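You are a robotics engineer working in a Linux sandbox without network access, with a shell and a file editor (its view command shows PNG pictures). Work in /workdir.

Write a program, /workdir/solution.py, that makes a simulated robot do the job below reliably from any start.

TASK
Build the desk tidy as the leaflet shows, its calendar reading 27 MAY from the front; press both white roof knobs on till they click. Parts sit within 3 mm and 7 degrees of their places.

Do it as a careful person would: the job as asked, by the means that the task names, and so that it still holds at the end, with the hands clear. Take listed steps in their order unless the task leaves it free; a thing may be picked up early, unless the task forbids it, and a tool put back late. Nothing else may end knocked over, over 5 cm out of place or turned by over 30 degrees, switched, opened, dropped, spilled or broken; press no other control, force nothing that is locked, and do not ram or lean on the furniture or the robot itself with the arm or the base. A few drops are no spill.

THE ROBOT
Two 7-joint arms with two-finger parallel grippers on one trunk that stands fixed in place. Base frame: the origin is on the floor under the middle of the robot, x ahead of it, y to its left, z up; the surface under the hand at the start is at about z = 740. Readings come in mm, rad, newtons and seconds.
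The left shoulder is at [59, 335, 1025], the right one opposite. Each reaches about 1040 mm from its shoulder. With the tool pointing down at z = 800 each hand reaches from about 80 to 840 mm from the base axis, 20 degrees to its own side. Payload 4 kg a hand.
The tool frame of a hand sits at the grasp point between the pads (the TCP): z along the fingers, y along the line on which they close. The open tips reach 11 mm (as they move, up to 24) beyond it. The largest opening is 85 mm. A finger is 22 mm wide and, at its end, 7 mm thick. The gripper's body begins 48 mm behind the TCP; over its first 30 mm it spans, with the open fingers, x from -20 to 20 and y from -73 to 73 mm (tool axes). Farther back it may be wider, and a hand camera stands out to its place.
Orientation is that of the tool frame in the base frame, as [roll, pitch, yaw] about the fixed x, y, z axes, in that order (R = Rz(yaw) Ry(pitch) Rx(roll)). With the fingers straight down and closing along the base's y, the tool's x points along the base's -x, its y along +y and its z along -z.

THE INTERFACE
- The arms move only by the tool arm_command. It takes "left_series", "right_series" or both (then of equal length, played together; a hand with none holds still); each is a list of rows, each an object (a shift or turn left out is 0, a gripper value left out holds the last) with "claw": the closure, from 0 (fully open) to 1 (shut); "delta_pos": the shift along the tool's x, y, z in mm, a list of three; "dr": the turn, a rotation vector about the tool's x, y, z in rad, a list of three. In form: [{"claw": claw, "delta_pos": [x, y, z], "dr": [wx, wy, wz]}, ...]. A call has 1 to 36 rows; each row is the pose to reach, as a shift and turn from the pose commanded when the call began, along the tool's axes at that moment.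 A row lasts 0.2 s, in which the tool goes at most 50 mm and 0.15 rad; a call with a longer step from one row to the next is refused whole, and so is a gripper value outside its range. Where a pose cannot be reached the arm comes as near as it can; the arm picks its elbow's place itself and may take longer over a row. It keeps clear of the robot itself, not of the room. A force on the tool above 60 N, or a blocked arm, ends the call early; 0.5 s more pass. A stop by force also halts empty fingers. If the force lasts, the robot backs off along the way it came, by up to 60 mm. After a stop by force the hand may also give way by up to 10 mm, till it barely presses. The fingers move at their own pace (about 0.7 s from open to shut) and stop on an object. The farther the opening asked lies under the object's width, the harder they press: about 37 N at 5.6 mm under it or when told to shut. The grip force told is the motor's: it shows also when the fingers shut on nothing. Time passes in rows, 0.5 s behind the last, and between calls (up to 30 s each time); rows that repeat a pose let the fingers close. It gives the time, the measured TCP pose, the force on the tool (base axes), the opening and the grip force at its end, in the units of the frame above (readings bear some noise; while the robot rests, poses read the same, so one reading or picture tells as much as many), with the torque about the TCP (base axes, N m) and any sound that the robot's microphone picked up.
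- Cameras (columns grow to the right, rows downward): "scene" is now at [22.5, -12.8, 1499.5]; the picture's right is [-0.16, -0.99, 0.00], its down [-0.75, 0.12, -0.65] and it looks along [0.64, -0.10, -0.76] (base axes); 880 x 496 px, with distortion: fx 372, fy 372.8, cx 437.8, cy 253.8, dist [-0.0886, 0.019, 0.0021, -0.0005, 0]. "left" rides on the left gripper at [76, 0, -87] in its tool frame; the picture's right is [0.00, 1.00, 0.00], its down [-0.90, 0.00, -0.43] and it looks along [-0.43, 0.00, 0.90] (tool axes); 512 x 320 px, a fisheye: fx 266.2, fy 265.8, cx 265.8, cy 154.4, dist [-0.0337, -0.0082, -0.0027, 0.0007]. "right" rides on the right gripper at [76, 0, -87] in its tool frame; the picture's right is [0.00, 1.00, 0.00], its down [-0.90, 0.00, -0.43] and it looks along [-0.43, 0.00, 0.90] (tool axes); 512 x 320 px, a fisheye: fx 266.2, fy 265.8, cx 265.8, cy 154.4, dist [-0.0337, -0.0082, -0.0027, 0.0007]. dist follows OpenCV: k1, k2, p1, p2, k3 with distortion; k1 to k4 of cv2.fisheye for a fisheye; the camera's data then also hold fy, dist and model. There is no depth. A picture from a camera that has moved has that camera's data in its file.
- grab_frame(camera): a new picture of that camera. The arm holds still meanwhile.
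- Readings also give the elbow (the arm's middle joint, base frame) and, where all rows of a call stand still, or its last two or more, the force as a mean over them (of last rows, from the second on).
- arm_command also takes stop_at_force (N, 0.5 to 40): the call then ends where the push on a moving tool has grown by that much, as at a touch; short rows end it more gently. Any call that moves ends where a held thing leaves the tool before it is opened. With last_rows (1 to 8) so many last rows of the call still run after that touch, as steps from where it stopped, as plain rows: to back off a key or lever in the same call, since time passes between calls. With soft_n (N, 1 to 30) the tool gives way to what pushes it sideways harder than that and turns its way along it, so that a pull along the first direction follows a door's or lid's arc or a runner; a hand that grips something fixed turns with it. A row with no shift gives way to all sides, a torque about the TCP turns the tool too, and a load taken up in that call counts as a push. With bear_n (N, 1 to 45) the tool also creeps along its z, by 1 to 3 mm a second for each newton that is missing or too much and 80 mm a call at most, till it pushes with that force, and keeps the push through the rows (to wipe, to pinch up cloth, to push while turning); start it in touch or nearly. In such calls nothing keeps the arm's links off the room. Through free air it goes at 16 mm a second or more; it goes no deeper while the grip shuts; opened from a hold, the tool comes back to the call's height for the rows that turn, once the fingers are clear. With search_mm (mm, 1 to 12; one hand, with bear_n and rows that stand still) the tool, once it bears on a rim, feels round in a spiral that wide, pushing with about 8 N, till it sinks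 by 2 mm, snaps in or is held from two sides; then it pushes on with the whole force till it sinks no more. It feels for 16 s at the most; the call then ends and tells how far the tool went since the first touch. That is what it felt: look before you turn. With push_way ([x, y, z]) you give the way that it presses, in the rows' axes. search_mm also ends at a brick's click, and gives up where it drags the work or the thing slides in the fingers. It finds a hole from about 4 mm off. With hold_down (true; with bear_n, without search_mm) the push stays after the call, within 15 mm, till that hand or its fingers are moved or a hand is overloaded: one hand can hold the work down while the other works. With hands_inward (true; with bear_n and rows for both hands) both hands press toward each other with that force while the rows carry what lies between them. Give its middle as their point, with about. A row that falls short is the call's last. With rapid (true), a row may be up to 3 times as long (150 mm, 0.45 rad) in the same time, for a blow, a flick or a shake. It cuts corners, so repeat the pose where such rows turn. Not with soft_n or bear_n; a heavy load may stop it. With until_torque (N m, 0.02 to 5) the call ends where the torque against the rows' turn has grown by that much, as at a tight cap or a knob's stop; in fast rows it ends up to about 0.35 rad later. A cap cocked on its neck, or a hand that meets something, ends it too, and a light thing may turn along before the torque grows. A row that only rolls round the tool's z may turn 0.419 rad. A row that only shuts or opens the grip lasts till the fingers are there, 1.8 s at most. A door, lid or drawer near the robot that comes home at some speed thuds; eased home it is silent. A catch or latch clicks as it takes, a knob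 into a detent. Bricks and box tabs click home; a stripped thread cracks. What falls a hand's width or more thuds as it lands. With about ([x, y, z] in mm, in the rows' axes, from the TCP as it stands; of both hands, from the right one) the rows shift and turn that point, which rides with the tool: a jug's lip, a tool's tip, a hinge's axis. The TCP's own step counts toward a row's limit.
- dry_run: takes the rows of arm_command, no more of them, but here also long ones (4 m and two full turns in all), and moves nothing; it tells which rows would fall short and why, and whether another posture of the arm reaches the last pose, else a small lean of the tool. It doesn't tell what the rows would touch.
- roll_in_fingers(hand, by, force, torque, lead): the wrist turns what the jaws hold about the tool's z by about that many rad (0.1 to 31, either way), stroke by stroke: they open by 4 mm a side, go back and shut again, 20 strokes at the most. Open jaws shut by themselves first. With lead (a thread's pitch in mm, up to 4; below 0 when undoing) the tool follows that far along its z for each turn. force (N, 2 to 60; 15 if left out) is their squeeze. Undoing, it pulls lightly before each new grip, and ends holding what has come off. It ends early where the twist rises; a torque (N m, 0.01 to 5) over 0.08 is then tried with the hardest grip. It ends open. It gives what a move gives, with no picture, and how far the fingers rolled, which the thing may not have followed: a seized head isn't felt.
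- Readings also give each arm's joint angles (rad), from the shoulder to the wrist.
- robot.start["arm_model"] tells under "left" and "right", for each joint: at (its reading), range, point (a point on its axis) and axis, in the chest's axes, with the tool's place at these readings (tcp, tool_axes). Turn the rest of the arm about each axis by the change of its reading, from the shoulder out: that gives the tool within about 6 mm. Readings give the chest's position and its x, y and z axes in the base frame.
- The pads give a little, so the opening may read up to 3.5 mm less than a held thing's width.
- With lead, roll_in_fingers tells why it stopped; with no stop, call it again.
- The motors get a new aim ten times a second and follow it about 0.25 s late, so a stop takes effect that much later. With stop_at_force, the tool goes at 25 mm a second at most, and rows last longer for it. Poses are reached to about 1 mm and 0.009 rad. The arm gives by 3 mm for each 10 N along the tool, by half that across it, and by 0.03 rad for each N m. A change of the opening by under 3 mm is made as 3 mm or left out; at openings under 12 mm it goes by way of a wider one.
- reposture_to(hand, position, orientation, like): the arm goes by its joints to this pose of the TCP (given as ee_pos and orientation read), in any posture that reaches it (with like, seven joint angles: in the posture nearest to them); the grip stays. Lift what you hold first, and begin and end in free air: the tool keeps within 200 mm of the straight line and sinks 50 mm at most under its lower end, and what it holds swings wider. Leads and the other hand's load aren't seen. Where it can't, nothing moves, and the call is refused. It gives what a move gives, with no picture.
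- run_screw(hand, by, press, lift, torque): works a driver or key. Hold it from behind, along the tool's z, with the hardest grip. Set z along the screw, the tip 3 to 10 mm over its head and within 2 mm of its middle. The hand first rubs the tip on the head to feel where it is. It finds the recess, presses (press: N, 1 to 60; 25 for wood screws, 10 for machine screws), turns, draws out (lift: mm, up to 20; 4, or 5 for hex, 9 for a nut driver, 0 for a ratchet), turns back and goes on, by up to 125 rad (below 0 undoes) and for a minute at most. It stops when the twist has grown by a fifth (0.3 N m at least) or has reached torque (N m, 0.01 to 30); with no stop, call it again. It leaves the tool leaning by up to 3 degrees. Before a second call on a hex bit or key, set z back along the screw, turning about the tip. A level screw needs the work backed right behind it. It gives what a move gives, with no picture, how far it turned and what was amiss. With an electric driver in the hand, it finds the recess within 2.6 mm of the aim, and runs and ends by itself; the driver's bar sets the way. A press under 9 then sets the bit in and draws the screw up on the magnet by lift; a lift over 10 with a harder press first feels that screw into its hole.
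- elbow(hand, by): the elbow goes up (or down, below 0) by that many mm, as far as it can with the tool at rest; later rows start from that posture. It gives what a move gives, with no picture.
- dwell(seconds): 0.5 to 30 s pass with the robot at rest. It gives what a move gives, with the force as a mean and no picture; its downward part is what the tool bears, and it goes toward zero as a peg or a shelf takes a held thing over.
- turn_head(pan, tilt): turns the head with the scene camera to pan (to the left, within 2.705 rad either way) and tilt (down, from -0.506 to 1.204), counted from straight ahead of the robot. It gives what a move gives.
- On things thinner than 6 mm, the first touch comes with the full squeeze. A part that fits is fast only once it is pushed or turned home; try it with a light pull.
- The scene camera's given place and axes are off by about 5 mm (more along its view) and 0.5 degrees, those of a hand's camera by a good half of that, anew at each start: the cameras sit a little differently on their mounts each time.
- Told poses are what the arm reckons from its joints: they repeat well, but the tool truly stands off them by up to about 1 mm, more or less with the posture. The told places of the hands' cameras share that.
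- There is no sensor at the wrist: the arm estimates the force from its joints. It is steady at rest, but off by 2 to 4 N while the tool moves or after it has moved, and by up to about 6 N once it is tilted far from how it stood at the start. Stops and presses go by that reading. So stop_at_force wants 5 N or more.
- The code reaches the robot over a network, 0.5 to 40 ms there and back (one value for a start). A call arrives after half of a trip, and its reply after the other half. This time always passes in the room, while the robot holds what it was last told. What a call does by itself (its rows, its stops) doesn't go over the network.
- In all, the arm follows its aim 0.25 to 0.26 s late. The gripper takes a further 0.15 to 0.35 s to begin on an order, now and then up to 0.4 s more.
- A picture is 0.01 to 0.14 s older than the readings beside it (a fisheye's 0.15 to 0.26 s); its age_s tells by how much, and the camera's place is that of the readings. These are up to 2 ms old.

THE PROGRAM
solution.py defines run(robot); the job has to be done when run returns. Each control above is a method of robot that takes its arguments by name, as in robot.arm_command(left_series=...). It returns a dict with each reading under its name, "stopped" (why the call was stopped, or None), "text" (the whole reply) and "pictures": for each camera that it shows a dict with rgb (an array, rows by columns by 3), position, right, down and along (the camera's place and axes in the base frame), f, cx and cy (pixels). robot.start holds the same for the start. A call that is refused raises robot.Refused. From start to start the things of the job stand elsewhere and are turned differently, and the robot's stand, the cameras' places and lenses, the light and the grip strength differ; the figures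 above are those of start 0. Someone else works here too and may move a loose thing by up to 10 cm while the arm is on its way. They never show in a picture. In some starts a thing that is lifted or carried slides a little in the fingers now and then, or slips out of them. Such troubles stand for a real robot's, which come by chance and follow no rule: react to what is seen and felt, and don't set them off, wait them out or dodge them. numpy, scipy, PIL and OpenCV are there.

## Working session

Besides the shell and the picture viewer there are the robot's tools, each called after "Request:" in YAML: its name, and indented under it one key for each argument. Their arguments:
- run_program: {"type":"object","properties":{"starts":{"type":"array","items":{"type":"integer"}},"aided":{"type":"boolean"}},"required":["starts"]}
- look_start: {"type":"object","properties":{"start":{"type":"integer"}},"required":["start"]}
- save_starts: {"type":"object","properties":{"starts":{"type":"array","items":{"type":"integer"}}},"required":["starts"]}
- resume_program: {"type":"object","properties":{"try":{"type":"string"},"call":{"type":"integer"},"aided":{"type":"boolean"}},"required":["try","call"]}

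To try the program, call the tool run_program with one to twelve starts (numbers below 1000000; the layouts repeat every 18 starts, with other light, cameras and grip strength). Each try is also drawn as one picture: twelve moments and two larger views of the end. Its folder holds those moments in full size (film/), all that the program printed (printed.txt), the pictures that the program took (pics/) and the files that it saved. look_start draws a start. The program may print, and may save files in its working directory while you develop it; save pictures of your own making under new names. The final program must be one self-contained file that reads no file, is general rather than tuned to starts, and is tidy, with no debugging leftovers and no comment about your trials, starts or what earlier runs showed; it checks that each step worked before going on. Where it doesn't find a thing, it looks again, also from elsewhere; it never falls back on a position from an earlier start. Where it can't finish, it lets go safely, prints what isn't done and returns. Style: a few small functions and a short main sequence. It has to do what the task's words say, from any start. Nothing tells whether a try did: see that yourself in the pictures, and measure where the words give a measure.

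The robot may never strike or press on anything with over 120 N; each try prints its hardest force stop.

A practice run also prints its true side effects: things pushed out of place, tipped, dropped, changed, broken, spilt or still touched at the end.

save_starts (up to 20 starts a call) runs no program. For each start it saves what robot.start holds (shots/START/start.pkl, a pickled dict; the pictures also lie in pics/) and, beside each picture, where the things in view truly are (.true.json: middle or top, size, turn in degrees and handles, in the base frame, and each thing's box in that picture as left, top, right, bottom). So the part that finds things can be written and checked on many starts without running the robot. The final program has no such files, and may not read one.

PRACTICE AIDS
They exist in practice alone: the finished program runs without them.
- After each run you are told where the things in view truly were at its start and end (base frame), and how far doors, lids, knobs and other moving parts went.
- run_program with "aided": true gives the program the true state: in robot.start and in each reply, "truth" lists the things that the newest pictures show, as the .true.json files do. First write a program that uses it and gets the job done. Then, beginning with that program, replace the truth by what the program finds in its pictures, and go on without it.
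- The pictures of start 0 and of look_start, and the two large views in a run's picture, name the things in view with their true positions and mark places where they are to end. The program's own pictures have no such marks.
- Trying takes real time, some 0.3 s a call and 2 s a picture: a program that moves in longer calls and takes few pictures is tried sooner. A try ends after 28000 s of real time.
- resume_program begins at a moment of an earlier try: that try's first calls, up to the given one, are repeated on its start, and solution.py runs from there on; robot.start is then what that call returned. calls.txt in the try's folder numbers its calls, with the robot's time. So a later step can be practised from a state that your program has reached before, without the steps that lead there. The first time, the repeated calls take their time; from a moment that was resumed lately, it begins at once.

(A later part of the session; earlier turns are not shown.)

```bash
cd /workdir/dev; cat src/40_desk.py src/50_find.py
```

```text
# ---------------------------------------------------------------- the desk: what is where, and moving about

STILL = [0.01] * 3 + [1e-4] * 3
LEVEL = [4, 4, 0.01, 1e-4, 1e-4, 0.04]
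MOUNT = [3, 3, 5, 0.0015, 0.0015, 0.0015]


class Desk:
    """Both arms, and all that is known to stand on the table."""

    def __init__(self, robot):
        self.robot, self.head = robot, Camera()
        self.arms = [Arm(robot, name) for name in HANDS]
        self.table, self.leaflet, self.mat, self.rack, self.stand, self.base = (
            Body(shape) for shape in (TABLE, LEAFLET, MAT, RACK, STAND, BASE))
        self.walls = Body(WALLS, np.eye(4), self.table)
        self.parts = {part.name: part for part in kit()}

    def other(self, arm):
        return self.arms[arm is self.arms[0]]

    @property
    def clicks(self):
        return sum(arm.clicks for arm in self.arms)

    def tidy(self):
        return [self.base, *(part for part in self.parts.values() if part.placed)]

    def things(self, *without):
        """What stands on the table, as far as it has been found."""
        every = [self.leaflet, self.mat, self.rack, self.stand, self.base, *self.parts.values()]
        without = [*without, *(arm.held for arm in self.arms)]
        return [body for body in every if body.local is not None and body not in without]

    def goal(self, part):
        under = self.parts.get(part.on)
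        return (under.T @ inv(under.place) if under else self.base.T) @ part.place

    def floor(self, point):
        """The height of the table, or of the mat on it, under a point."""
        on_mat = self.mat.local is not None and MAT.holds(put(inv(self.mat.T), point) * [1, 1, 0] + Z)
        return TABLE_TOP + MAT.hi[2] * on_mat

    def room(self, bodies, *without, enough=25.0):
        """The least distance from the bodies to anything in the room."""
        fixed = [self.table, self.walls] if self.table.local is not None else []
        return min(body.clearance(self.things(*without) + fixed, enough) for body in bodies)

    def free_space(self, *without):
        """A function that tells how far points on the table are from its edge and from the things on it."""
        cell, corner = 3, self.table.T[:2, 3] - 900
        free = np.zeros((600, 600), np.uint8)
        for body in [self.table, *self.things(*without)]:
            outline = (put(body.T, body.shape.corners)[:, :2] - corner) / cell
            cv2.fillConvexPoly(free, cv2.convexHull(outline.round().astype(np.int32)), int(body is self.table))
        gaps = cell * cv2.distanceTransform(free, cv2.DIST_L2, 5).T
        return lambda points: gaps[tuple(np.moveaxis((points[..., :2] - corner) / cell + 0.5, -1, 0).astype(int))]

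    def headroom(self, shape, T, *without, gap=15.0):
        """How far a shape at T has to rise till it can be carried off."""
        for rise in range(150, -1, -3):
            if self.room([Body(shape, raised(T, rise))], *without, enough=gap) < gap:
                return rise + 3
        return 0

    def lift(self, part):
        """How far a part is to be lifted to be over its neighbours."""
        near = [body for body in self.things(part, self.leaflet) if part.clearance([body], 45) < 45]
        top = max([TABLE_TOP, *(put(body.T, body.shape.corners)[:, 2].max() for body in near)])
        return max(top - put(part.T, part.shape.corners)[:, 2].min() + 15, 35)

    def arm_room(self, arm, q, width=None, enough=25.0):
        """The least room that an arm has at joint angles q; it keeps a wider berth of the other arm."""
        if np.isnan(q).any():
            return -np.inf
        limbs, others = arm.limbs(q, width), self.other(arm).limbs(self.other(arm).q)
        enough = min(limb.clearance(others, 1.6 * enough) for limb in limbs) / 1.6
        return self.room(limbs[2:], enough=enough)

    def crowds(self, arm, T):
        """Whether an arm with its tool at T comes near the other one at its rest."""
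        other = self.other(arm)
        others = other.limbs(other.posture(other.rest))[:3]
        return min(limb.clearance(others, 40) for limb in arm.limbs(np.nan_to_num(arm.posture(T)))) < 40

    def swept_room(self, arm, start, end):
        """The least room along a move by the joints."""
        count = int(np.nan_to_num(np.abs(end - start) @ [25, 25, 10, 20, 12, 12, 6])) + 3
        return min(self.arm_room(arm, q) for q in np.linspace(start, end, count))

    def travel(self, arm, T, width=None):
        """Takes the hand through free air to T, over whatever is in the way; an idle other arm makes way first."""
        if T is not arm.rest:
            self.make_way(arm)
        if width is not None and abs(arm.width - width) > 3:
            arm.grip(width)
        wanted, best = min(self.arm_room(arm, arm.q), self.arm_room(arm, arm.posture(T)), 22) - 4, (-np.inf, [])
        for (inward, back), height in itertools.product(((0, 0), (0, 110), (90, 0)), (0, 860, 910, 960, 1010, 1070)):
            ends = [U if U is arm.rest else pose(unit((arm.shoulder - U[:3, 3]) * [1, 1, 0]) * inward) @ U @ pose(-Z * back)
                    for U in (arm.aim, T)]
            route = [arm.lifted(U, max(height, U[2, 3])) for U in ends if inward or back or U[2, 3] < height] + [T]
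            joints = [arm.q, *map(arm.posture, route)]
            room = min(self.swept_room(arm, *leg) for leg in zip(joints, joints[1:]))
            best = max(best, (room, route), key=lambda b: b[0])
            if room >= wanted:
                break
        NOTE("travel", arm.name, len(best[1]), best[0], wanted) if best[0] < wanted else None
        if best[0] < min(wanted, 3) or not best[1]:
            raise Mishap(f"the {arm.name} arm has no free way")
        for U in best[1]:
            arm.jump(U)

    def park(self, arm):
        if arm.aim is not arm.rest:
            self.travel(arm, arm.rest)
            arm.aim = arm.rest

    def make_way(self, arm):
        if not self.other(arm).held:
            self.park(self.other(arm))

    def viewpoints(self, arm, body, distance, variety=1.0, keep_off=()):
        """Tool poses from which the hand's camera sees a body well, each as unlike those before it as is handy."""
        self.make_way(arm)
        other = self.other(arm)
        choices = np.array(list(itertools.product((1, 1.15, 1.3, 1.5), range(0, 360, 30), (15, 33, 48, 62), range(0, 360, 20))))
        eyes = np.tile(np.eye(4), (len(choices), 1, 1))
        eyes[:, :3, :3] = Rotation.from_euler("ZYZ", choices[:, [3, 2, 1]] - [0, 180, 0], degrees=True).as_matrix()
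        eyes[:, :3, 3] = body.middle - eyes[:, :3, 2] * distance * choices[:, :1]
        shown = np.resize(body.exposure(eyes[:72, :3, 3], [*self.things(body), other.bodies(other.T)[0]]), len(eyes))
        tools = eyes @ inv(arm.mount)
        joints = arm.posture(tools)
        costs = (0.5 * arm.strain(tools) + 0.3 * arm.detour(tools) + 2 * (1 + tools[:, 2, 2])
                 + 4 * choices[:, 0] + abs(choices[:, 2] - 33) / 40 + 8 * (1 - np.minimum(shown, 0.8)) ** 2)
        costs[~(joints[:, 5] > 0.35) | (tools[:, 2, 2] > -0.5) | (shown < 0.1)] = np.inf
        novelty = np.full(len(tools), 1.7)
        while costs.min() < np.inf:
            i = np.argmin(costs - variety * novelty)
            T, costs[i] = tools[i], np.inf
            if arm.bodies(T, OPEN)[0].clearance(keep_off, 35) >= 35 and self.arm_room(arm, joints[i], OPEN, 28) >= 28:
                yield T
                novelty = np.minimum(novelty, Rotation.from_matrix(T[:3, :3].T @ tools[:, :3, :3]).magnitude())

    def stereo(self, arm, baseline=50):
        """Two pictures: one from here and one from a step aside."""
        views = [self.look(arm)]
        steps = [pose(put(spin(Z, a * DEG), X * baseline) + 10 * Z) @ arm.aim for a in range(0, 360, 45)]
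        across = [abs((T[:3, 3] - arm.aim[:3, 3]) @ arm.aim[:3, 1]) / baseline for T in steps]
        costs = [arm.strain(T) - self.arm_room(arm, arm.posture(T)) / 2 - 3 * a for T, a in zip(steps, across)]
        if min(costs) < 0:
            arm.move(steps[np.argmin(costs)])
            views.append(self.look(arm))
        return views

    def look(self, arm):
        """A picture from a hand's camera."""
        arm.read(self.robot.dwell(seconds=0.5))
        self.other(arm).read(arm.reply)
        for each in self.arms:
            each.check_hold()
        picture = self.robot.grab_frame(camera=arm.name)["pictures"][arm.name]
        hands = [Body(gripper(round(a.width), 1), a.T) for a in self.arms]
        loads = [Body(a.held.shape, a.held.T) for a in self.arms if a.held]
        return View(picture, arm.T @ arm.mount, arm.camera, hands, loads)


# ---------------------------------------------------------------- finding things

def spot(desk, view, bodies, rest, headings, count=3, span=16, outline=None):
    """Likely poses for a body and its children anywhere on the table, as (score, pose), best first."""
    outline, known, found = outline or bodies[0].shape, desk.things(*bodies), []
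    covered = np.maximum(view.cover([body for body in known if body is not desk.mat], 4),
                         view.cover(known, 15, ["paper"]))
    like = np.max([view.likeness(c) for c in set(outline.colours) - {None}], axis=0) * (1 - covered)
    rest = pose(-put(rest, outline.middle) * [1, 1, 0]) @ rest
    for _, place in blobs(view, like, outline, raised(rest, TABLE_TOP + 3), desk.table)[:count]:
        starts = [pose([*place[:2], desk.floor(place)], Z * a * DEG) @ rest for a in headings]
        score, T = search(view, bodies, starts, span, known)[0]
        if not any(body.is_near(put(T, bodies[0].shape.middle), 4) for body in known if body is not desk.mat):
            found.append((score, T))
    return sorted(found, key=lambda f: -f[0])


def polish(desk, view, bodies, T):
    """Sets a body that stands level to the pose near T that suits one view best."""
    root, others = bodies[0], desk.things(*bodies)
    root.T = search(view, bodies, [turned(T, a * DEG) for a in (-4, -2, 0, 2, 4)], 12, others)[0][1]
    pivot = Body(None, pose(root.T[:3, 3]))
    models = [Body(body.shape, inv(pivot.T) @ body.T, pivot) for body in bodies]
    fit([view], models, {pivot: [5, 5, 0.1, 1e-4, 1e-4, 0.05]}, others, (3, 2, 1.5))
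    root.T = models[0].T


def overview(desk, pan=-0.05):
    """A picture of the whole table from the head, with the arms out of the way."""
    for arm in desk.arms:
        desk.park(arm)
    desk.robot.turn_head(pan=pan, tilt=0.9)
    picture = desk.robot.grab_frame(camera="scene")["pictures"]["scene"]
    desk.head_turn = picture_pose(picture)[:3, :3]
    return View(picture, picture_pose(picture), desk.head, [arm.bodies(arm.T)[0] for arm in desk.arms])


def find_leaflet(desk, view):
    """Finds the leaflet that leans at the back, in a copy of the view that is rid of the fine print."""
    plain, leaflet, results = copy.copy(view), desk.leaflet, []
    plain.rgb = cv2.morphologyEx(view.rgb, cv2.MORPH_CLOSE, np.ones((13, 13)))
    plain.logs, plain.maps, others = np.log(plain.rgb + 4), {}, desk.things(leaflet)
    for x, y in itertools.product((160, 200), (-30, 50, 130)):
        starts = [desk.table.T @ pose([x, y, 0], Z * a * DEG) @ spin(Y, 29.5 * DEG) for a in range(-9, 10, 3)]
        leaflet.T = search(plain, [leaflet], starts, 40, others)[0][1]
        edges = fit([plain], [leaflet], {leaflet: [8, 8, 0.1, 0.003, 0.01, 0.05]}, others, (6, 4, 2, 1.5))
        results.append((share(edges), leaflet.T))
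    T = max(results, key=lambda r: r[0])[1]
    ray = T[:3, 3] - view.eye
    leaflet.T = pose(ray * (TABLE_TOP - T[2, 3]) / ray[2]) @ T


def spot_anew(desk, view, *groups):
    """Finds groups of bodies, each (bodies, height, headings, outline), at different places; tells whether all show."""
    found = [spot(desk, view, bodies, pose(Z * height), headings, 2 * len(groups), 30, outline)
             for bodies, height, headings, outline in groups]
    choices = [choice for choice in itertools.product(*found) if all(score > 0.03 for score, _ in choice)
               and all(apart(A, B)[0] > 70 for (_, A), (_, B) in itertools.combinations(choice, 2))]
    for (bodies, *_), (_, T) in zip(groups, max(choices, key=lambda choice: sum(s for s, _ in choice), default=())):
        polish(desk, view, bodies, T)
    return bool(choices)


def find_furniture(desk, view):
    """Finds the table, the mat, the rack, the base, the back wall and the leaflet; tells whether all were seen."""
    table, rack, wall = desk.table, desk.rack, desk.parts["back wall"]
    table.T = search(view, [table], [pose([x, y, TABLE_TOP]) for x in (570, 650, 730) for y in (-80, 0, 80)], 44)[0][1]
    fit([view], [table], {table: [20, 20, 0.1, 1e-4, 1e-4, 0.01], desk.head: [4, 4, 6, 0.008, 0.008, 0.008]})
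    racked = [Body(desk.parts[name].shape, T, rack) for name, T in RACKED.items()]
    load = Shape([(-120, 110, -92, 38, 0, 70, colour) for colour in ("teal", "purple", "yellow", "pink")])
    if not (spot_anew(desk, view, ([desk.mat], 0, range(-12, 13, 3), None))
            and spot_anew(desk, view, ([rack, *racked], 12, range(-135, -44, 5), load))):
        return False
    for name, body in zip(RACKED, racked):
        desk.parts[name].T = desk.parts[name].home = body.T
    if not spot_anew(desk, view, ([wall, Body(STAND, np.eye(4), wall)], 12, range(-130, -50, 4), None),
                     ([desk.base], 13, range(0, 180, 4), None)):
        return False
    desk.stand.T = wall.home = wall.T
    find_leaflet(desk, view)
    return True


def headings_for(shape):
    return [0] if shape is KNOB else range(0, 90 if np.ptp(shape.size) == 0 else 360, 10)


def survey(desk):
    """Finds everything roughly with the head's camera."""
    for pan in (-0.05, 0.15, -0.25):
        view = overview(desk, pan)
        if find_furniture(desk, view):
            return find_loose(desk, view)
    raise Trouble("the kit is not in sight")


def find_loose(desk, view):
    """Finds the parts that lie about, plain colours before those that could be mistaken."""
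    loose = [part for part in desk.parts.values() if part.home is None and not part.placed]
    for part in loose:
        part.local = None
    for part in sorted(loose, key=lambda p: (p.shape.colours[-1] not in ("pink", "green", "blue"), -p.shape.size[:2].prod())):
        found = spot(desk, view, [part], part.shape.rests[0], headings_for(part.shape), 4)
        if found and found[0][0] > 0.02:
            polish(desk, view, [part], found[0][1])


Fitted = namedtuple("Fitted", "edges least count hue T")


def refine(views, shape, T, pivot, leeway, others=()):
    """Fits a shape to the views from pose T, moving it about a pivot; gives its mean and least share of edges."""
    pivot = Body(None, pivot)
    model = Body(shape, inv(pivot.T) @ T, pivot)
    leeway = leeway[:3] + [1e-4] * 3 if shape is KNOB else leeway
    fit(views, [model], {pivot: leeway}, others, (6, 5, 4, 3, 2, 2, 1.5, 1.5))
    points = [fit([view], [model], {pivot: STILL}, others, (1.5,)) for view in views]
    shares, count = [share(p) for p in points], sum(len(p[0]) for p in points)
    return Fitted(np.mean(shares), min(shares), count, hue_share(views, model, others), model.T)


def bedded(desk, shape, T):
    """The pose nearest to T in which a shape lies flat on the table or the mat."""
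    rest, middle = max(shape.rests, key=lambda R: R[2, :3] @ T[2, :3]), put(T, shape.middle)
    M = T @ inv(rest)
    flat = spin(Z, np.arctan2(M[1, 0] - M[0, 1], M[0, 0] + M[1, 1])) @ rest
    return pose([*(middle - put(flat, shape.middle))[:2], desk.floor(middle)]) @ flat


def settle(desk, views, part, guesses):
    """Fits a part to the views from each guess, resting firmly if it may; keeps the best pose if it is a good one."""
    def fits(T):
        racked, found = part.is_racked(T), []
        firm, lean = (raised(T, part.home[2, 3] - T[2, 3]), 0.04) if racked else (bedded(desk, shape, T), 0.001)
        for U, leeway, bonus in (T, [5, 5, 5, 0.04, 0.04, 0.1], 0), (firm, [5, 5, 0.1, lean, lean, 0.1], 0.08 + 0.1 * (shape is KNOB)):
            if misfit(U, T) < 20:
                result = refine(views, shape, U, pose(put(U, shape.middle)), leeway, desk.things(part))
                sound = put(result.T, shape.hull)[:, 2].min() > TABLE_TOP - 2.5
                found.append((sound * (result.edges + bonus) * result.count ** 0.4 * (result.hue + 0.6), result))
        return found

    shape, by_merit = part.shape, lambda pair: pair[0]
    if shape is KNOB:
        views, guesses = [view.shadowless() for view in views], [pose(T[:3, 3], Z * heading(T)) for T in guesses]
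    best = max((pair for T in guesses for pair in fits(T)), key=by_merit)
    if 0.35 * (shape is not KNOB) < best[1].edges < 0.8:
        best = max([best, *(pair for kick in np.r_[AXES, -AXES] for pair in fits(best[1].T @ pose(4 * kick)))], key=by_merit)
    if best[1].edges > 0.35 and not part.is_racked(best[1].T):
        best = max([best, *(pair for S in shape.flips[0] for pair in fits(best[1].T @ S))], key=by_merit)
    merit, (edges, least, _, hue, T) = best
    NOTE("settle", part.name, edges, least, hue, put(T, shape.middle), T[2, :3])
    if not merit or least < 0.25 or edges + np.clip(2 * hue, 0.35 * (shape in (DRAWER, SHELF, ROOF)), 0.5) < 1.05:
        return False
    twins = [T, *(T @ S for S in shape.flips[1] if not part.prints)]
    part.parent, part.local = None, max(twins, key=lambda U: U[2, 2] > -0.1)
    return True


def read_prints(desk, views, part):
    """Turns a bar's or a cube's pose to the one that its printed faces show, if they are clear; tells if they are."""
    ways = CUBE_WAYS if np.ptp(part.shape.size) == 0 else BAR_WAYS
    scores = [legibility(views, Body(part.shape, part.T @ S), part.prints, desk.things(part)) for S in ways]
    second, best = np.sort(scores)[-2:]
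    NOTE("prints", part.name, best, second, np.argmax(scores))
    if best < max(second + 0.25, 0.3):
        return False
    part.T = part.T @ ways[np.argmax(scores)]
    return True


def recognise(desk, views, part):
    """Measures a part that is in the views near where it is believed to be."""
    wobble = [0] if part.shape is KNOB else range(-6, 7, 3) if part.racked else range(-18, 19, 6)
    flips = [S for S in part.shape.flips[0] if S[2, 2] > 0 and not part.racked]
    starts = [turned(part.T @ S, a * DEG, part.shape.middle) for S in [np.eye(4), *flips] for a in wobble]
    newest = [view.shadowless() if part.shape is KNOB else view for view in views[:2]]
    return settle(desk, views, part, [search(view, [part], starts, 24, desk.things(part))[0][1] for view in newest])


def handiest(desk, point):
    """The arm to look at a point with."""
    return min(desk.arms, key=lambda arm: np.linalg.norm((point - arm.shoulder)[:2]) + 80 * (arm.aim is arm.rest))


def looks_at(desk, arm, body, distance, variety=1.0):
    """Takes the hand to one viewpoint of a body after another, passing over those that it cannot get to."""
    for T in itertools.islice(desk.viewpoints(arm, body, distance, variety), 7):
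        try:
            desk.travel(arm, T, OPEN)
            yield T
        except Mishap as why:
            NOTE("viewpoint", why)


def views_of(desk, body, distance, count):
    """Pictures of a body, or of a point, from well different sides."""
    body = body if isinstance(body, Body) else Body(KNOB, pose(body))
    arm = handiest(desk, body.middle)
    for _ in itertools.islice(looks_at(desk, arm, body, distance, 1.5), count):
        yield desk.look(arm)


def lookouts(desk, near):
    """Ever wider views of the table: about a point, from the head, then all over with the hands."""
    if near is not None:
        yield from views_of(desk, np.r_[near[:2], TABLE_TOP + 30], 290, 2)
    yield overview(desk)
    for y, x in itertools.product((-450, -230, 0, 230, 450), (-280, -70, 140)):
        yield from views_of(desk, put(desk.table.T, [x, y, 30]), 300, 1)


def sightings(desk, part, view, known):
    """The places where a view shows something like a missing part, as (score, place), best first."""
    like = np.max([view.unexplained(colour, known) for colour in set(part.shape.faces[1])], axis=0)
    return blobs(view, like, part.shape, raised(part.shape.rests[0], TABLE_TOP + 3), desk.table)


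def most_promising(part, sighted, visited, known):
    """The place that shows best, on the whole, in those of the (view, sightings) that take it in, as (score, place)."""
    def is_at(place):
        return np.linalg.norm((places - place)[:, :2], axis=1) < 30

    places = np.array([place for _, peaks in sighted for _, place in peaks[:6]]).reshape(-1, 3)
    scores = np.array([np.max([0 * is_at(Z), *(score * is_at(place) for score, place in peaks)], 0) for _, peaks in sighted])
    in_sight = (scores > 0) | [view.sees(places, known) for view, _ in sighted]
    promise = scores.sum(0) / (in_sight.sum(0) + 1) / 2 ** sum(map(is_at, visited))
    if part.lost_at is not None:
        promise *= 1 + np.exp(-((places - part.lost_at)[:, :2] ** 2).sum(1) / 130 ** 2)
    return max(zip(promise, places), key=lambda pair: pair[0], default=(0, None))


def rummage(desk, part, views):
    """Looks for a part that is not where it was, and measures it however it lies; gives the views of it.

    After each wide view the most promising place is looked at closely: a plain one at once, faint ones last.
    """
    part.parent, part.local, sighted, visited = None, None, [], []
    known = [body for body in desk.things(part) if body.shape is not KNOB or part.shape is KNOB]
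    for wide in itertools.chain(views, lookouts(desk, part.lost_at), [None] * 10):
        sighted += [(wide, sightings(desk, part, wide, known))] if wide else []
        promise, place = most_promising(part, sighted, visited, known)
        NOTE("promise", promise, place)
        if promise <= (0.1 if wide else 0):
            continue
        visited, views = [*visited, place], []
        for view in views_of(desk, place + 15 * Z, 170 + min(part.shape.size.max(), 140) / 1.5, 4):
            views.append(view)
            sighted.append((view, sightings(desk, part, view, known)))
            guesses = locate(views, part.shape, place, desk.table, known, len(visited))
            if not guesses:
                break
            if len(views) > 2 and settle(desk, views, part, guesses):
                return views
    raise Trouble(f"the {part.name} is not to be found")


def find(desk, part):
    """Measures where and how a part lies, looking further afield if need be; gives the views of it.

    Another part that was believed to lie in that very spot counts as not found.
    """
    views, seen = [], False
    if part.local is not None:
        arm, part.lost_at = handiest(desk, part.middle), part.middle
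        for _ in itertools.islice(looks_at(desk, arm, part, 160 + part.shape.size.max() / 2), 2):
            views = desk.stereo(arm) + views
            seen = recognise(desk, views, part)
            if seen or hue_share(views, part, desk.things(part)) < 0.1:
                break
    views = views if seen else rummage(desk, part, views[:1])
    for other in desk.things(part, *desk.tidy()):
        if isinstance(other, Part) and part.is_near(other.middle, 3):
            other.local = None
    more = views_of(desk, part, 170, 4)
    while part.prints and not read_prints(desk, views, part):
        views = [next(more, None), *views]
        if not views[0]:
            raise Mishap("its faces cannot be read")
    return views


def measure_tidy(desk, views, camera=None):
    """Fits the base with its parts, or with a camera's mount, to the views; gives the share of edges that agree."""
    tidy = desk.tidy()
    for part in tidy[1:]:
        part.local = part.seat
    free = {desk.base: LEVEL, camera: MOUNT} if camera else {desk.base: [4, 4, 0.5, 0.002, 0.002, 0.04]}
    others = desk.things(*tidy)
    fit(views, tidy, free, others, (10, 8, 6, 5, 4, 3) if camera else (5, 4, 3))
    edges = fit(views, tidy, {**free, **{part: [0.15] * 3 + [0.003] * 3 for part in tidy[1:]}}, others, (2, 1.5, 1.5))
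    NOTE("tidy", share(edges), np.round([share([e]) for e in edges], 1), desk.base.T[:3, 3], heading(desk.base.T) / DEG)
    return share(edges)


def search_tidy(desk, view, T):
    """The pose near T at which the tidy best suits a view."""
    tidy = desk.tidy()
    return search(view, tidy, [turned(T, a * DEG) for a in range(-6, 7, 2)], 24, desk.things(*tidy))[0][1]


def follow_tidy(desk, views):
    """Measures the tidy, which may have been nudged; tells whether it shows in the views."""
    before = desk.base.T
    results = [(measure_tidy(desk, views), desk.base.T)]
    if results[0][0] > 0.72:
        return True
    for T in search_tidy(desk, views[0], before), *(before @ pose(6 * way) for way in (X, -X, Y, -Y)):
        desk.base.T = T
        results.append((measure_tidy(desk, views) - 0.03, desk.base.T))
    edges, T = max(results, key=lambda r: r[0])
    desk.base.T = T if edges > 0.5 else before
    return edges > 0.5 and measure_tidy(desk, views) > 0.5


def calibrate(desk, arm):
    """Measures the base, which may lie either way round, and how a hand's camera sits on its mount."""
    for _ in range(3):
        views, results = [], [(0, None, None)]
        for T in sorted(itertools.islice(desk.viewpoints(arm, desk.base, 240, 4), 5), key=lambda T: arm.posture(T)[6]):
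            desk.travel(arm, T, OPEN)
            views.append(desk.look(arm))
        for T in (desk.base.T, turned(desk.base.T, np.pi)) if len(views) > 2 else ():
            desk.base.T = search_tidy(desk, views[0], T)
            results.append((measure_tidy(desk, views, arm.camera), desk.base.T, arm.camera.local))
            arm.camera.local = np.eye(4)
        edges, T, mount = max(results, key=lambda r: r[0])
        if edges > 0.6:
            desk.base.T, arm.camera.local = T, mount
            return NOTE("mount", arm.name, len(views), twist(arm.camera.T) / [1, 1, 1, DEG, DEG, DEG])
        spot_tidy(desk)
    raise Trouble("the base is not to be found")


def correct_survey(desk, shift):
    """Shifts all that only the head's camera has seen by the error that it made on the base."""
    if np.linalg.norm(shift) < 25:
        desk.head.local = desk.head.local @ pose(shift @ desk.head_turn)
        for body in [desk.table, *desk.things(desk.base)]:
            body.T = pose(shift) @ body.T


def check_tidy(desk, views):
    """Measures the tidy in the views, or else finds out where it has gone."""
    if not follow_tidy(desk, views):
        spot_tidy(desk)
        raise Mishap("the tidy is no longer where it was")


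def spot_tidy(desk):
    """Finds the tidy anew, roughly, with the head's camera."""
    view, tidy = overview(desk), desk.tidy()
    starts = [pose([x, y, 0]) @ turned(desk.base.T, a * DEG)
              for x in (-70, 0, 70) for y in (-70, 0, 70) for a in range(-40, 41, 8)]
    polish(desk, view, tidy, search(view, tidy, starts, 36, desk.things(*tidy))[0][1])
```

```bash
cd /workdir/dev; cat src/60_plan.py; cat mock.py; cat tail.py; cat x4.py; cat build.sh
```

```text
# ---------------------------------------------------------------- planning

# The part is taken at one pose and left at another: in its place (final), with the other hand (then), or on the table.
Step = namedtuple("Step", "arm grip opening take leave final then")


def let_go_width(span):
    return min(max(span + 7, 12), OPEN)


def free_spots(desk, part):
    """A roomy spot on the table in front of each arm."""
    spots = np.mgrid[300:760:12, -500:500:12, TABLE_TOP:TABLE_TOP + 1].reshape(3, -1).T
    spare = np.minimum(desk.free_space(part)(spots) - np.linalg.norm(part.shape.size) / 2, 55)
    return [spots[np.argmax(6 * spare - np.linalg.norm(spots[:, :2] - [480, y], axis=1))] for y in (-230, 230)]


def leeways(part):
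    """Poses that the closing fingers may bring a part into, each with its angle to them and a fee.

    A part that leans in its slot is stood upright, or it would jam there. At the edge of the reach
    a loose part may be turned a little, and the back wall leant in its stand.
    """
    if part.racked:
        foot = Z * (part.shape.lo[2] + 4)
        leans = (0, 3, -3, 6, -6) if part.shape is BACK_WALL else (0,)
        upright = pose(put(part.T, foot), Z * heading(part.T))
        return [(upright @ spin(X, a * DEG) @ pose(-foot), a, a * a / 5) for a in leans]
    angles = (0,) if part.shape is ROOF else (0, 15, -15, 30, -30)
    return [(turned(part.T, a * DEG, part.shape.middle), a, abs(a) / 3) for a in angles]


class Planner:
    """Ways to bring a part to its place.

    Its poses are where it lies, where it goes, and where it can be laid down; each option is an arm with a grip.
    The costs of taking and leaving it at each pose with each option are tabled, and struck out as they prove unfit.
    """

    def __init__(self, desk, part):
        self.desk, self.part, self.checked = desk, part, {}
        starts, slack, fees = zip(*leeways(part))
        goals, self.spots = [desk.goal(part) @ S for S in part.same], free_spots(desk, part)
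        stages = [pose(at, Z * a * DEG) @ rest for at in self.spots for a in range(0, 360, 45) for rest in part.shape.rests]
        self.poses, self.options = np.array([*starts, *goals, *stages]), list(itertools.product(desk.arms, part.grips))
        kinds = np.repeat([0, 1, 2], [len(starts), len(goals), len(stages)])
        self.is_start, self.is_goal, self.slack = kinds == 0, kinds == 1, np.r_[slack, np.zeros(len(kinds) - len(slack))]

        tools = self.poses[:, None] @ np.array([grip.T for grip in part.grips])
        slant = np.arccos(np.clip(-tools[..., 2, 2], -1, 1))
        upright = slant < 1.15
        costs = np.full((len(kinds), 2, len(part.grips)), np.inf)
        for i, arm in enumerate(desk.arms):
            T, start = tools[upright], self.is_start[np.nonzero(upright)[0]]
            costs[:, i][upright] = (arm.strain(T) + arm.strain(raised(T, max(desk.lift(part), 70))) + 2 * slant[upright] ** 2
                                    + start * (0.3 * arm.detour(T) + 2 * (arm.aim is arm.rest)))
        costs = costs.reshape(len(kinds), -1) + [grip.cost for _, grip in self.options]
        costs[self.is_start] += np.c_[list(fees)] + [2 * part.tried[option] + part.tried[arm] / 2
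                                                     for option, (arm, _) in enumerate(self.options)]
        lowest = np.stack([(self.poses[:, 2, :3] @ put(grip.T, gripper(round(grip.width)).hull).T).min(1)
                           for grip in part.grips] * 2, 1) + self.poses[:, 2, 3:] - TABLE_TOP
        self.drop = np.maximum(1.5 - lowest, 0) * ~self.is_goal[:, None]
        is_hold = np.tile(np.arange(len(part.grips)) < len(part.holds), 2)
        self.take = np.where(~self.is_goal[:, None] & (self.drop < 1.2), costs, np.inf)
        self.leave = np.where(np.where(self.is_goal[:, None], is_hold, ~self.is_start[:, None] & (self.drop < 8)),
                              costs + self.drop / 2, np.inf)

    def opening(self, node, grip):
        angle = abs(self.slack[node]) * DEG
        return min(grip.width / np.cos(angle) + 22 * np.tan(angle) + 16, OPEN)

    def fits(self, grip, T, width):
        """Whether the hand, with the grip's pose T on the part, comes in along its fingers without touching the part."""
        hands = [Body(gripper(round(w)), T @ pose(-Z * back)) for w, back in ((grip.width + 1, 0), (width, 0), (width, 20))]
        return Body(self.part.shape, np.eye(4)).clearance(hands, 2) > -0.3

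    def can_turn(self, node, grip):
        """Whether the closing fingers would swing the part round, and neither jam on it nor pass over it."""
        corners, reach = self.part.shape.corners, tip_reach(self.opening(node, grip) - 16)
        tips = put(self.poses[node] @ grip.T, [[-11, 0, reach], [11, 0, reach]])
        deep = tips[:, 2].max() < put(self.poses[node], corners)[:, 2].max() - 3.5
        skew = grip.width * np.tan(abs(self.slack[node]) * DEG)
        return (deep or grip.width < 15) and skew < 0.4 * np.ptp(corners @ grip.T[:3, 0])

    def can_take(self, node, option):
        arm, grip = self.options[option]
        T, width = self.poses[node] @ grip.T, self.opening(node, grip)
        hands = [Body(gripper(round(width)), raised(T, rise)) for rise in (0, 12, 25, 50)]
        lying = Body(self.part.shape, self.part.T if self.is_start[node] else self.poses[node])
        return ((not self.slack[node] or self.can_turn(node, grip)) and self.fits(grip, grip.T, width)
                and lying.clearance(hands, 2) > 0.2 and self.desk.room(hands, self.part, enough=2) > 0.2
                and not self.desk.crowds(arm, T))

    def can_leave(self, node, option):
        (arm, grip), goal = self.options[option], self.desk.goal(self.part)
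        T = raised(self.poses[node] @ grip.T, self.drop[node, option])
        way = [goal @ W @ inv(goal) @ T for W in self.part.way] if self.is_goal[node] else [T]
        hands = [Body(gripper(round(grip.width)), T) for T in way] + [Body(gripper(round(let_go_width(grip.width))), way[-1])]
        return (arm.strain(np.array([*way, raised(way[-1], 120 * self.is_goal[node])])).max() < np.inf
                and self.desk.room(hands, self.part, enough=2) > 0.2 and not self.desk.crowds(arm, T))

    def holds_up(self, table, node, option):
        """Checks an entry of take or leave, and strikes it out if it is unfit."""
        key = table is self.take, node, option
        if key not in self.checked:
            self.checked[key] = (self.can_take if table is self.take else self.can_leave)(node, option)
            table[node, option] += 0 if self.checked[key] else np.inf
        return self.checked[key]

    def step(self, a, option, b):
        arm, grip = self.options[option]
        self.part.tried.update([option, arm])
        NOTE("plan", self.part.name, arm.name, "slack", self.slack[a], "w", grip.width, "final", self.is_goal[b],
             "tilts", np.degrees(np.arccos(-np.array([(self.poses[n] @ grip.T)[2, 2] for n in (a, b)]).clip(-1, 1))).round())
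        return Step(arm, grip, self.opening(a, grip), self.poses[a], raised(self.poses[b], self.drop[b, option]),
                    self.is_goal[b], None)

    def by_table(self, picks, unfinished=np.inf):
        """The first step of the best way with so many picks at most; at a cost, the way may end on the table."""
        for _ in range(3000):
            values = [np.where(self.is_goal, 0, unfinished)]
            for _ in range(picks):
                onward = (self.leave + values[-1][:, None]).min(0)
                best = (self.take + onward).min(1) + 12
                values.append(np.minimum(best, values[0]))
            node, steps = np.argmin(best[self.is_start]), []
            if best[node] == np.inf:
                return None
            for value in values[-2::-1]:
                option = np.argmin(self.take[node] + (self.leave + value[:, None]).min(0))
                steps.append((node, option, np.argmin(self.leave[:, option] + value)))
                node = steps[-1][2]
                if value[node] == values[0][node]:
                    break
            if all([self.holds_up(self.take, a, option) & self.holds_up(self.leave, b, option) for a, option, b in steps]):
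                return self.step(*steps[0])

    def can_pass(self, first, second):
        """Whether one hand can take the part from the other without their touching."""
        giving, taking = ([Body(gripper(round(min(grip.width + more, OPEN))), grip.T @ pose(-Z * back))
                           for more, back in ((0, 0), (16, 0), (16, 25))] for grip in (first, second))
        return (all(hand.clearance(taking[:2], 6) >= 6 for hand in giving) and giving[0].clearance(taking[2:], 6) >= 6
                and self.fits(second, second.T, min(second.width + 16, OPEN)))

    def by_hand(self):
        """The best way to take the part with one hand and pass it to the other, which sets it in."""
        turns = Rotation.from_euler("ZYZ", list(itertools.product(range(0, 360, 30), range(0, 181, 45), range(0, 360, 45))), True)
        airs = np.array([pose(at + 170 * Z, R) @ pose(-self.part.shape.middle) for at in self.spots for R in turns.as_matrix()])
        takes, leaves = self.take[self.is_start], np.where(self.is_goal[:, None], self.leave, np.inf)
        firsts, seconds = (np.flatnonzero(table.min(0) < np.inf) for table in (takes, leaves))
        strains = {o: arm.strain(airs @ grip.T) + arm.strain(airs @ grip.T @ pose(-Z * BACK_OFF)) + 3 * (airs @ grip.T)[:, 2, 2]
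                   for o, (arm, grip) in enumerate(self.options) if o in firsts or o in seconds}
        pairs = sorted((takes[:, o].min() + leaves[:, p].min() + (strains[o] + strains[p]).min(), o, p)
                       for o, p in itertools.product(firsts, seconds) if self.options[o][0] is not self.options[p][0]
                       and self.options[o][1].T[:3, 2] @ self.options[p][1].T[:3, 2] < 0.4)
        for cost, o, p in pairs:
            (giver, first), (taker, second) = self.options[o], self.options[p]
            a, b = takes[:, o].argmin(), leaves[:, p].argmin()
            if cost < np.inf and self.holds_up(self.take, a, o) and self.holds_up(self.leave, b, p) and self.can_pass(first, second):
                for i in np.argsort(strains[o] + strains[p])[:12]:
                    limbs = [arm.limbs(np.nan_to_num(arm.posture(airs[i] @ grip.T))) for arm, grip in (self.options[o], self.options[p])]
                    if (strains[o][i] + strains[p][i] < np.inf and self.desk.room([limbs[0][2], limbs[1][2]], self.part) > 20
                            and all(link.clearance(limbs[1 - k], 30) >= 30 for k in (0, 1) for link in limbs[k][:2])):
                        NOTE("handover", cost, airs[i][:3, 3], (airs[i] @ first.T)[:3, 2], (airs[i] @ second.T)[:3, 2])
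                        then = self.step(b, p, b)._replace(take=airs[i])
                        return self.step(a, o, a)._replace(leave=airs[i], then=then)


def plan(desk, part):
    """The first step of the handiest way to bring a part to its place, if there is one."""
    ways = Planner(desk, part)
    return ways.by_table(2) or ways.by_hand() or ways.by_table(4, 100)


def sweep_cost(desk, arm, tools, width, *without):
    """How awkward it is to come down to some tool poses, pass through them and rise; infinite if it cannot be done."""
    cost = arm.strain(tools).max() + arm.strain(raised(tools[[0, -1]], 45)).sum() + arm.detour(tools[0])
    smooth = cost < np.inf and np.abs(np.diff(arm.posture(tools), axis=0)).max() < 0.5
    return cost if smooth and desk.room([Body(gripper(width), T) for T in tools], *without, enough=3) > 2 else np.inf


def slides(desk, part):
    """Shifts that give a part room or bring it nearer, best first. What it rests on is not in their way."""
    def gap(shift, bodies):
        return Body(part.shape, pose(shift) @ part.T).clearance(bodies, 35)

    around = [*desk.things(part), desk.walls]
    fences = [body for body in around if gap(-4 * Z, [body]) > min(gap(4 * Z, [body]) - 3, 0)]
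    least, found = min(gap(2 * Z, fences) - 1, 3), []
    for angle, length in itertools.product(range(0, 360, 20), (30, 60, 90)):
        shift = put(spin(Z, angle * DEG), length * X)
        end = part.middle + shift
        if ((np.abs(put(inv(desk.table.T), end)) < TABLE.hi - 50)[:2].all()
                and all(gap(2 * Z + k * shift, fences) > least for k in np.linspace(0, 1, length // 7))):
            room = gap(2 * Z + shift, [body for body in around if body is not desk.mat])
            found.append((np.hypot(end[0] - 480, abs(end[1]) - 230) / 3 - room, shift))
    return [shift for _, shift in sorted(found, key=lambda f: f[0])]


def touches(desk, part, way, shift):
    """Ways to meet a part with the shut fingers from a direction and then shift it, each (arm, first tool pose)."""
    def is_clear(T):
        return part.clearance([Body(gripper(0), raised(T, rise)) for rise in (0, 15, 40)], 4) > 3

    random, tips = np.random.default_rng(part.tried["touch"]), gripper(0).hull
    tools = np.tile(pose([*part.middle[:2], put(part.T, part.shape.hull)[:, 2].min() + 4]), (400, 1, 1))
    tools[:, :3, :3] = Rotation.from_euler("ZYZ", random.uniform([0, 122, 0], [360, 180, 360], (400, 3)), True).as_matrix()
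    tools[:, :3, 3] -= np.einsum("nij,nj->ni", tools[:, :3, :3], tips[(tools[:, 2, :3] @ tips.T).argmin(1)])
    costs = np.array([arm.strain(pose(-40 * way) @ tools) + arm.strain(raised(tools, 45)) + 0.3 * arm.detour(tools)
                      + random.uniform(0, 3, 400) + 3 * tools[:, 2, 2] for arm in desk.arms])
    for i, k in zip(*np.unravel_index(np.argsort(costs, None)[:25], costs.shape)):
        T = next(filter(is_clear, (pose(-way * back) @ tools[k] for back in itertools.count(0, 3))))
        if sweep_cost(desk, desk.arms[i], np.array([raised(T, 30), T, *between(T, pose(shift) @ T, 6)]), 0, part) < np.inf:
            yield desk.arms[i], T


def drag_route(desk):
    """Poses that slide and turn the tidy, round the loose parts, till it faces the robot within easy reach."""
    cell, turn = 12, 10 * DEG
    here = np.r_[desk.base.T[:2, 3], heading(desk.base.T)]
    grid = here + np.moveaxis(np.mgrid[-26:27, -26:27, 0:36], 0, -1) * [cell, cell, turn]
    rim = np.array([x + 1j * y for x in np.linspace(-130, 130, 27) for y in np.linspace(-46, 46, 10)
                    if abs(x) == 130 or abs(y) == 46])
    rim = rim * np.exp(1j * grid[..., 2:]) + (grid @ [1, 1j, 0])[..., None]
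    gaps = desk.free_space(*desk.tidy())(np.stack([rim.real, rim.imag], -1)).min(-1)
    toll = 0.2 + 300 * np.exp(-gaps / 5)
    off = np.hypot(grid[..., 0] - 480, grid[..., 1] - 10) / cell
    askew = np.abs(np.angle(np.exp(1j * (grid[..., 2] + np.pi / 2)))) / turn
    value = ending = 0.5 * off ** 2 + 6 * askew ** 2 + 6 * toll
    moves = np.moveaxis(np.mgrid[-1:2, -1:2, -1:2], 0, -1)
    lengths = np.linalg.norm(moves * [1, 1, 1.5], axis=-1)
    for _ in range(120):
        value = np.minimum(value, toll + ndimage.grey_erosion(value, structure=-lengths, mode="wrap"))
        value[[0, -1]], value[:, [0, -1]] = 1e9, 1e9
    path, moves, lengths = [np.array([26, 26, 0])], moves.reshape(-1, 3), np.where(lengths, lengths, np.inf).ravel()
    while value[tuple(path[-1] % value.shape)] < ending[tuple(path[-1] % value.shape)] and len(path) < 120:
        path.append(path[-1] + moves[np.argmin(value[tuple(((path[-1] + moves) % value.shape).T)] + lengths)])
    NOTE("drag", len(path), "gaps", [int(gaps[tuple(p % value.shape)]) for p in path[::3]], grid[tuple(path[-1] % value.shape)] / [1, 1, DEG])
    path = ndimage.uniform_filter1d(np.array([path[0], *path, path[-1]], float) - path[0], 3, 0, mode="nearest")
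    return [pose([x, y, desk.base.T[2, 3]], Z * a) for x, y, a in here + path * [cell, cell, turn]]


# kinematic mock: perfect vision, checks planning and travel
from t10 import *
import sol, traceback
class Refused(Exception): pass
class M:
    Refused=Refused
    def __init__(s,k):
        s.start=R(k if k<10 or k==11 else 108+k).start; s.st=dict(s.start); s.t=0; s.n=0; s.desk=None
    def setT(s,h,T):
        s.st[h+'_ee_pos']=T[:3,3]; s.st[h+'_orientation']=Rotation.from_matrix(T[:3,:3]).as_euler('xyz'); a=s.desk.arms[HANDS.index(h)]; q=a.posture(T)
        if np.isnan(q).any(): print('   UNREACHABLE',h,T[:3,3].round(),[f.name for f in traceback.extract_stack()[-6:-2]])
        else: s.st[h+'_joint angles']=q*a.signs
    def out(s): s.n+=1; return dict(s.st,stopped=None,text='')
    def reposture_to(s,hand,position,orientation,like):
        s.t+=.8+abs(np.array(like)-s.st[hand+'_joint angles']).max()/.32
        s.setT(hand,pose(position,Rotation.from_euler('xyz',orientation).as_matrix())); return s.out()
    def arm_command(s,**kw):
        h=[h for h in HANDS if h+'_series' in kw][0]; rows=kw[h+'_series']; a=s.desk.arms[HANDS.index(h)]; s.t+=.5+.2*len(rows)
        s.setT(h,a.aim@pose(rows[-1]['delta_pos'],rows[-1].get('dr',(0,0,0))))
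        if 'claw' in rows[-1]: s.st[h+'_grip_width']=85*(1-rows[-1]['claw']) or W[0]; s.t+=.7
        return s.out()
    def dwell(s,seconds): s.t+=seconds; return s.out()
W=[0]; DBG={}; import os; SKIP=[x for x in os.environ.get('ONLY','').split(',') if x]
def go(k,lay,verbose):
    m=M(k); d=Desk(m); m.desk=d
    sol.NOTE=lambda *w: print('  ',*[('%.1f'%x if isinstance(x,float) else x) for x in w]) if w[0] in verbose and (w[0]!='plan' or not w[8] or w[4] or max(w[10])>20) else None
    for a in d.arms: d.park(a)
    for n,T in lay.items(): (d.parts[n] if n in d.parts else getattr(d,n)).local=T
    for n in [*RACKED,'back wall']: d.parts[n].home=d.parts[n].T
    Desk.look=lambda s,a: (m.dwell(.5),None)[1]
    def sv(desk,arm):
        w=desk.other(arm)
        if arm.held:
            if w.aim is w.rest: print('   NO WATCHER',arm.held.name)
            elif 'watch' in verbose:
                e=(w.T@w.mount)[:3,3]-arm.held.middle; print('   watch',arm.held.name,'d %.0f'%np.linalg.norm(e),'face %.2f'%abs(unit(e)@arm.T[:3,1]),'up %.2f'%unit(e)[2])
        return []
    sol.side_views=sv
    sol.recognise=sol.settle=sol.read_prints=lambda *a: True
    sol.hole_in=lambda *a:-Z
    sol.measure_tidy=lambda *a:1; sol.measure_held=lambda *a:None; sol.fit=lambda *a:[np.ones(30)]
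    sol.search=lambda view,bodies,starts,*a:[(1,bodies[0].T)]
    th=sol.take_hold
    def t(arm,S,T,o,w): W[0]=w; r=th(arm,S,T,o,w); W[0]=0; return r
    sol.take_hold=t
    try:
        for p in d.parts.values():
            if SKIP and p.name not in SKIP and p.shape is not BACK_WALL: p.parent,p.seat,p.local=d.base,p.place,p.place; continue
            t0=time.time(); install(d,p)
            if p.shape is BACK_WALL: persist(d,'base',lambda:bring_round(d),5)
            if 'time' in verbose: print('  ',p.name,'sim %.0f cpu %.1f'%(m.t,time.time()-t0))
        print(k,'OK sim %.0f calls %d'%(m.t,m.n))
    except Trouble as e: print(k,'FAIL',p.name,e,[f.name+str(f.lineno) for f in traceback.extract_tb(e.__traceback__)][2:]); DBG.update(d=d,e=e)
    sol.take_hold=th
def layout(k):
    L=pickle.load(open(f'/tmp/lay{k}.pkl','rb')); K={p.name:p for p in kit()}; D=data(k) if k<10 or k==11 else None
    for n,m in NAMES.items() if D else ():
        t=truth(D,n)
        if t: L[m]=tpose(t[0],BASE if m=='base' else K[m].shape)
    c=L['cream cube']; L['cream cube']=pose(c[:3,3],Z*(-np.pi/2+(heading(c)+np.pi/4)%(np.pi/2)-np.pi/4))@spin(X,-np.pi/2)
    L['roof'][2,3]=754
    return L
if __name__=='__main__':
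    for k in map(int,sys.argv[2:]): go(k,layout(k),sys.argv[1].split(','))


import pickle, time, traceback
np.set_printoptions(precision=2, suppress=True, linewidth=220)
_L = {}


def _fmt(w):
    return "%.2f" % w if isinstance(w, (float, np.floating)) else "(%s)" % ",".join(map(_fmt, w)) if isinstance(w, tuple) else str(w)


def NOTE(*words):
    print("%d@%.0f" % (len(_L["rec"]), _L.get("t", 0)), *map(_fmt, words), file=_L["f"], flush=True)


class _Rec:
    def __init__(self, robot):
        self.r, self.start, self.Refused = robot, robot.start, robot.Refused

    def __getattr__(self, name):
        def call(**kw):
            try:
                out = getattr(self.r, name)(**kw)
            except self.Refused as e:
                _L["rec"].append((name, kw, str(e)))
                NOTE("REFUSED", name, e)
                raise
            _L["t"] = out.get("time_s", _L.get("t", 0))
            if _L["t"] > CAP:
                raise TimeoutError("dev cap")
            keep = dict(out)
            keep["pictures"] = {k: dict(p, rgb=cv2.imencode(".png", p["rgb"])[1].tobytes()) for k, p in out.get("pictures", {}).items()}
            _L["rec"].append((name, kw, keep))
            extra = [k for k in out if "sound" in k or "heard" in k]
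            if extra:
                NOTE("SOUND", [out[k] for k in extra])
            if out.get("stopped") and "stop_at_force" not in kw:
                NOTE("STOPPED", name, out["stopped"])
            return out
        return call


_run, _install = run, install


def install(desk, part):
    NOTE("=====", part.name)
    _L["states"][part.name] = len(_L["rec"]), _state(desk)
    _install(desk, part)
    if part.name == STOP_AFTER:
        raise Trouble("dev stop")


CAP = 2600
STOP_AFTER = None
RESUME = None
_NAMES = "table leaflet mat rack stand base".split()


def _state(desk):
    return copy.deepcopy(dict(
        bodies={n: getattr(desk, n).local for n in _NAMES},
        parts={n: (None if p.local is None else p.T, p.seat, p.home, None) for n, p in desk.parts.items()},
        cams=[(c.local, c.grey, c.bright) for c in [desk.head, *(a.camera for a in desk.arms)]],
        arms=[(None if a.aim is a.rest else a.aim, a.mount) for a in desk.arms]))


def _restore(robot, state, start):
    now, robot.start = robot.dwell(seconds=0.5), start
    desk = Desk(robot)
    for n, T in state["bodies"].items():
        getattr(desk, n).local = T
    for n, (T, placed, home, origin) in state["parts"].items():
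        p = desk.parts[n]
        placed = p.place if placed is True else None if placed is False else placed
        p.seat, p.home, p.parent = placed, home, None if placed is None else desk.base
        if T is not None:
            p.T = T
    for c, s in zip([desk.head, *(a.camera for a in desk.arms)], state["cams"]):
        c.local, c.grey, c.bright = s
    for a, (aim, mount) in zip(desk.arms, state["arms"]):
        a.read(now)
        a.aim, a.mount = a.rest if aim is None else aim, mount
    return desk


def experiment(desk):
    build(desk)


def run(robot):
    _L.update(f=open("log.txt", "w"), rec=[], states={})
    t0 = time.time()
    try:
        if RESUME:
            try:
                experiment(_restore(_Rec(robot), *RESUME))
            except Trouble as why:
                NOTE("TROUBLE", why)
        else:
            _run(_Rec(robot))
    except Exception:
        NOTE("CRASH", traceback.format_exc())
        print(traceback.format_exc()[-300:])
    finally:
        NOTE("END real", time.time() - t0)
        pickle.dump((robot.start, _L["rec"]), open("rec.pkl", "wb"))
        pickle.dump((_L["states"], RESUME), open("states.pkl", "wb"))


CAP = 3000
_DROP = {}
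_pick_up, _jump, _build = pick_up, Arm.jump, build


def _slip(arm):
    NOTE("INJECT", arm.held.name, arm.held.middle)
    span, part = arm.span, arm.held
    arm.held = None
    arm.grip(min(span + 8, 85))
    arm.move(arm.aim, arm.aim)
    arm.held = part
    arm.grip(0)
    arm.check_hold()


def pick_up(desk, part, views):
    step = _pick_up(desk, part, views)
    how = _DROP.get(part.name)
    if how is not None and how < 0:
        del _DROP[part.name]
        _slip(step.arm)
    return step


def _jump_drop(arm, T, q=None, splits=3):
    how = _DROP.get(arm.held.name) if arm.held else None
    if how is not None and q is None and np.linalg.norm((T - arm.T)[:2, 3]) > 60:
        del _DROP[arm.held.name]
        part_way = arm.q + how * (arm.posture(T) - arm.q)
        _jump(arm, arm.chain(part_way)[2], part_way)
        _slip(arm)
    return _jump(arm, T, q, splits)


Arm.jump = _jump_drop


def build(desk):
    random = np.random.default_rng(int(abs(desk.robot.start["left_ee_pos"][0] * desk.robot.start["right_ee_pos"][1] * 100)))
    for name in random.choice(list(desk.parts), 2, replace=False):
        _DROP[name] = -1 if random.random() < 0.4 else random.uniform(0.1, 0.6)
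    NOTE("DROPS", _DROP)
    _build(desk)
#!/bin/bash
# usage: build.sh [extra dev file]
cd /workdir/dev; cat src/*.py > sol.py; cat sol.py ${1:-tail.py} > ../solution.py
```

```bash
cd /workdir/dev; ./build.sh; python3 -m pyflakes sol.py 2>&1 | head; ls /tmp/lay*.pkl | wc -l; (time timeout 500 python3 mock.py MISHAP,handover,travel,swing 0 12) 2>&1 | tail -30
```

```text
python3.13: No module named pyflakes
18
   handover -1.2 [480. 232. 910.] [ 0.    0.71 -0.71] [-0.   -0.71 -0.71]
   swing right 2.5 -1.0 25.0
   MISHAP there is no way to grip it as it lies
roof: there is no way to grip it as it lies
   NO WATCHER left knob
   NO WATCHER right knob
0 OK sim 1200 calls 669
   handover -1.2 [480. 232. 910.] [ 0.    0.71 -0.71] [-0.   -0.71 -0.71]
   swing right 4.8 -1.0 35.0
   MISHAP there is no way to grip it as it lies
roof: there is no way to grip it as it lies
   NO WATCHER left knob
   NO WATCHER right knob
12 OK sim 1275 calls 698

real	1m9.468s
user	1m8.551s
sys	0m1.090s
```

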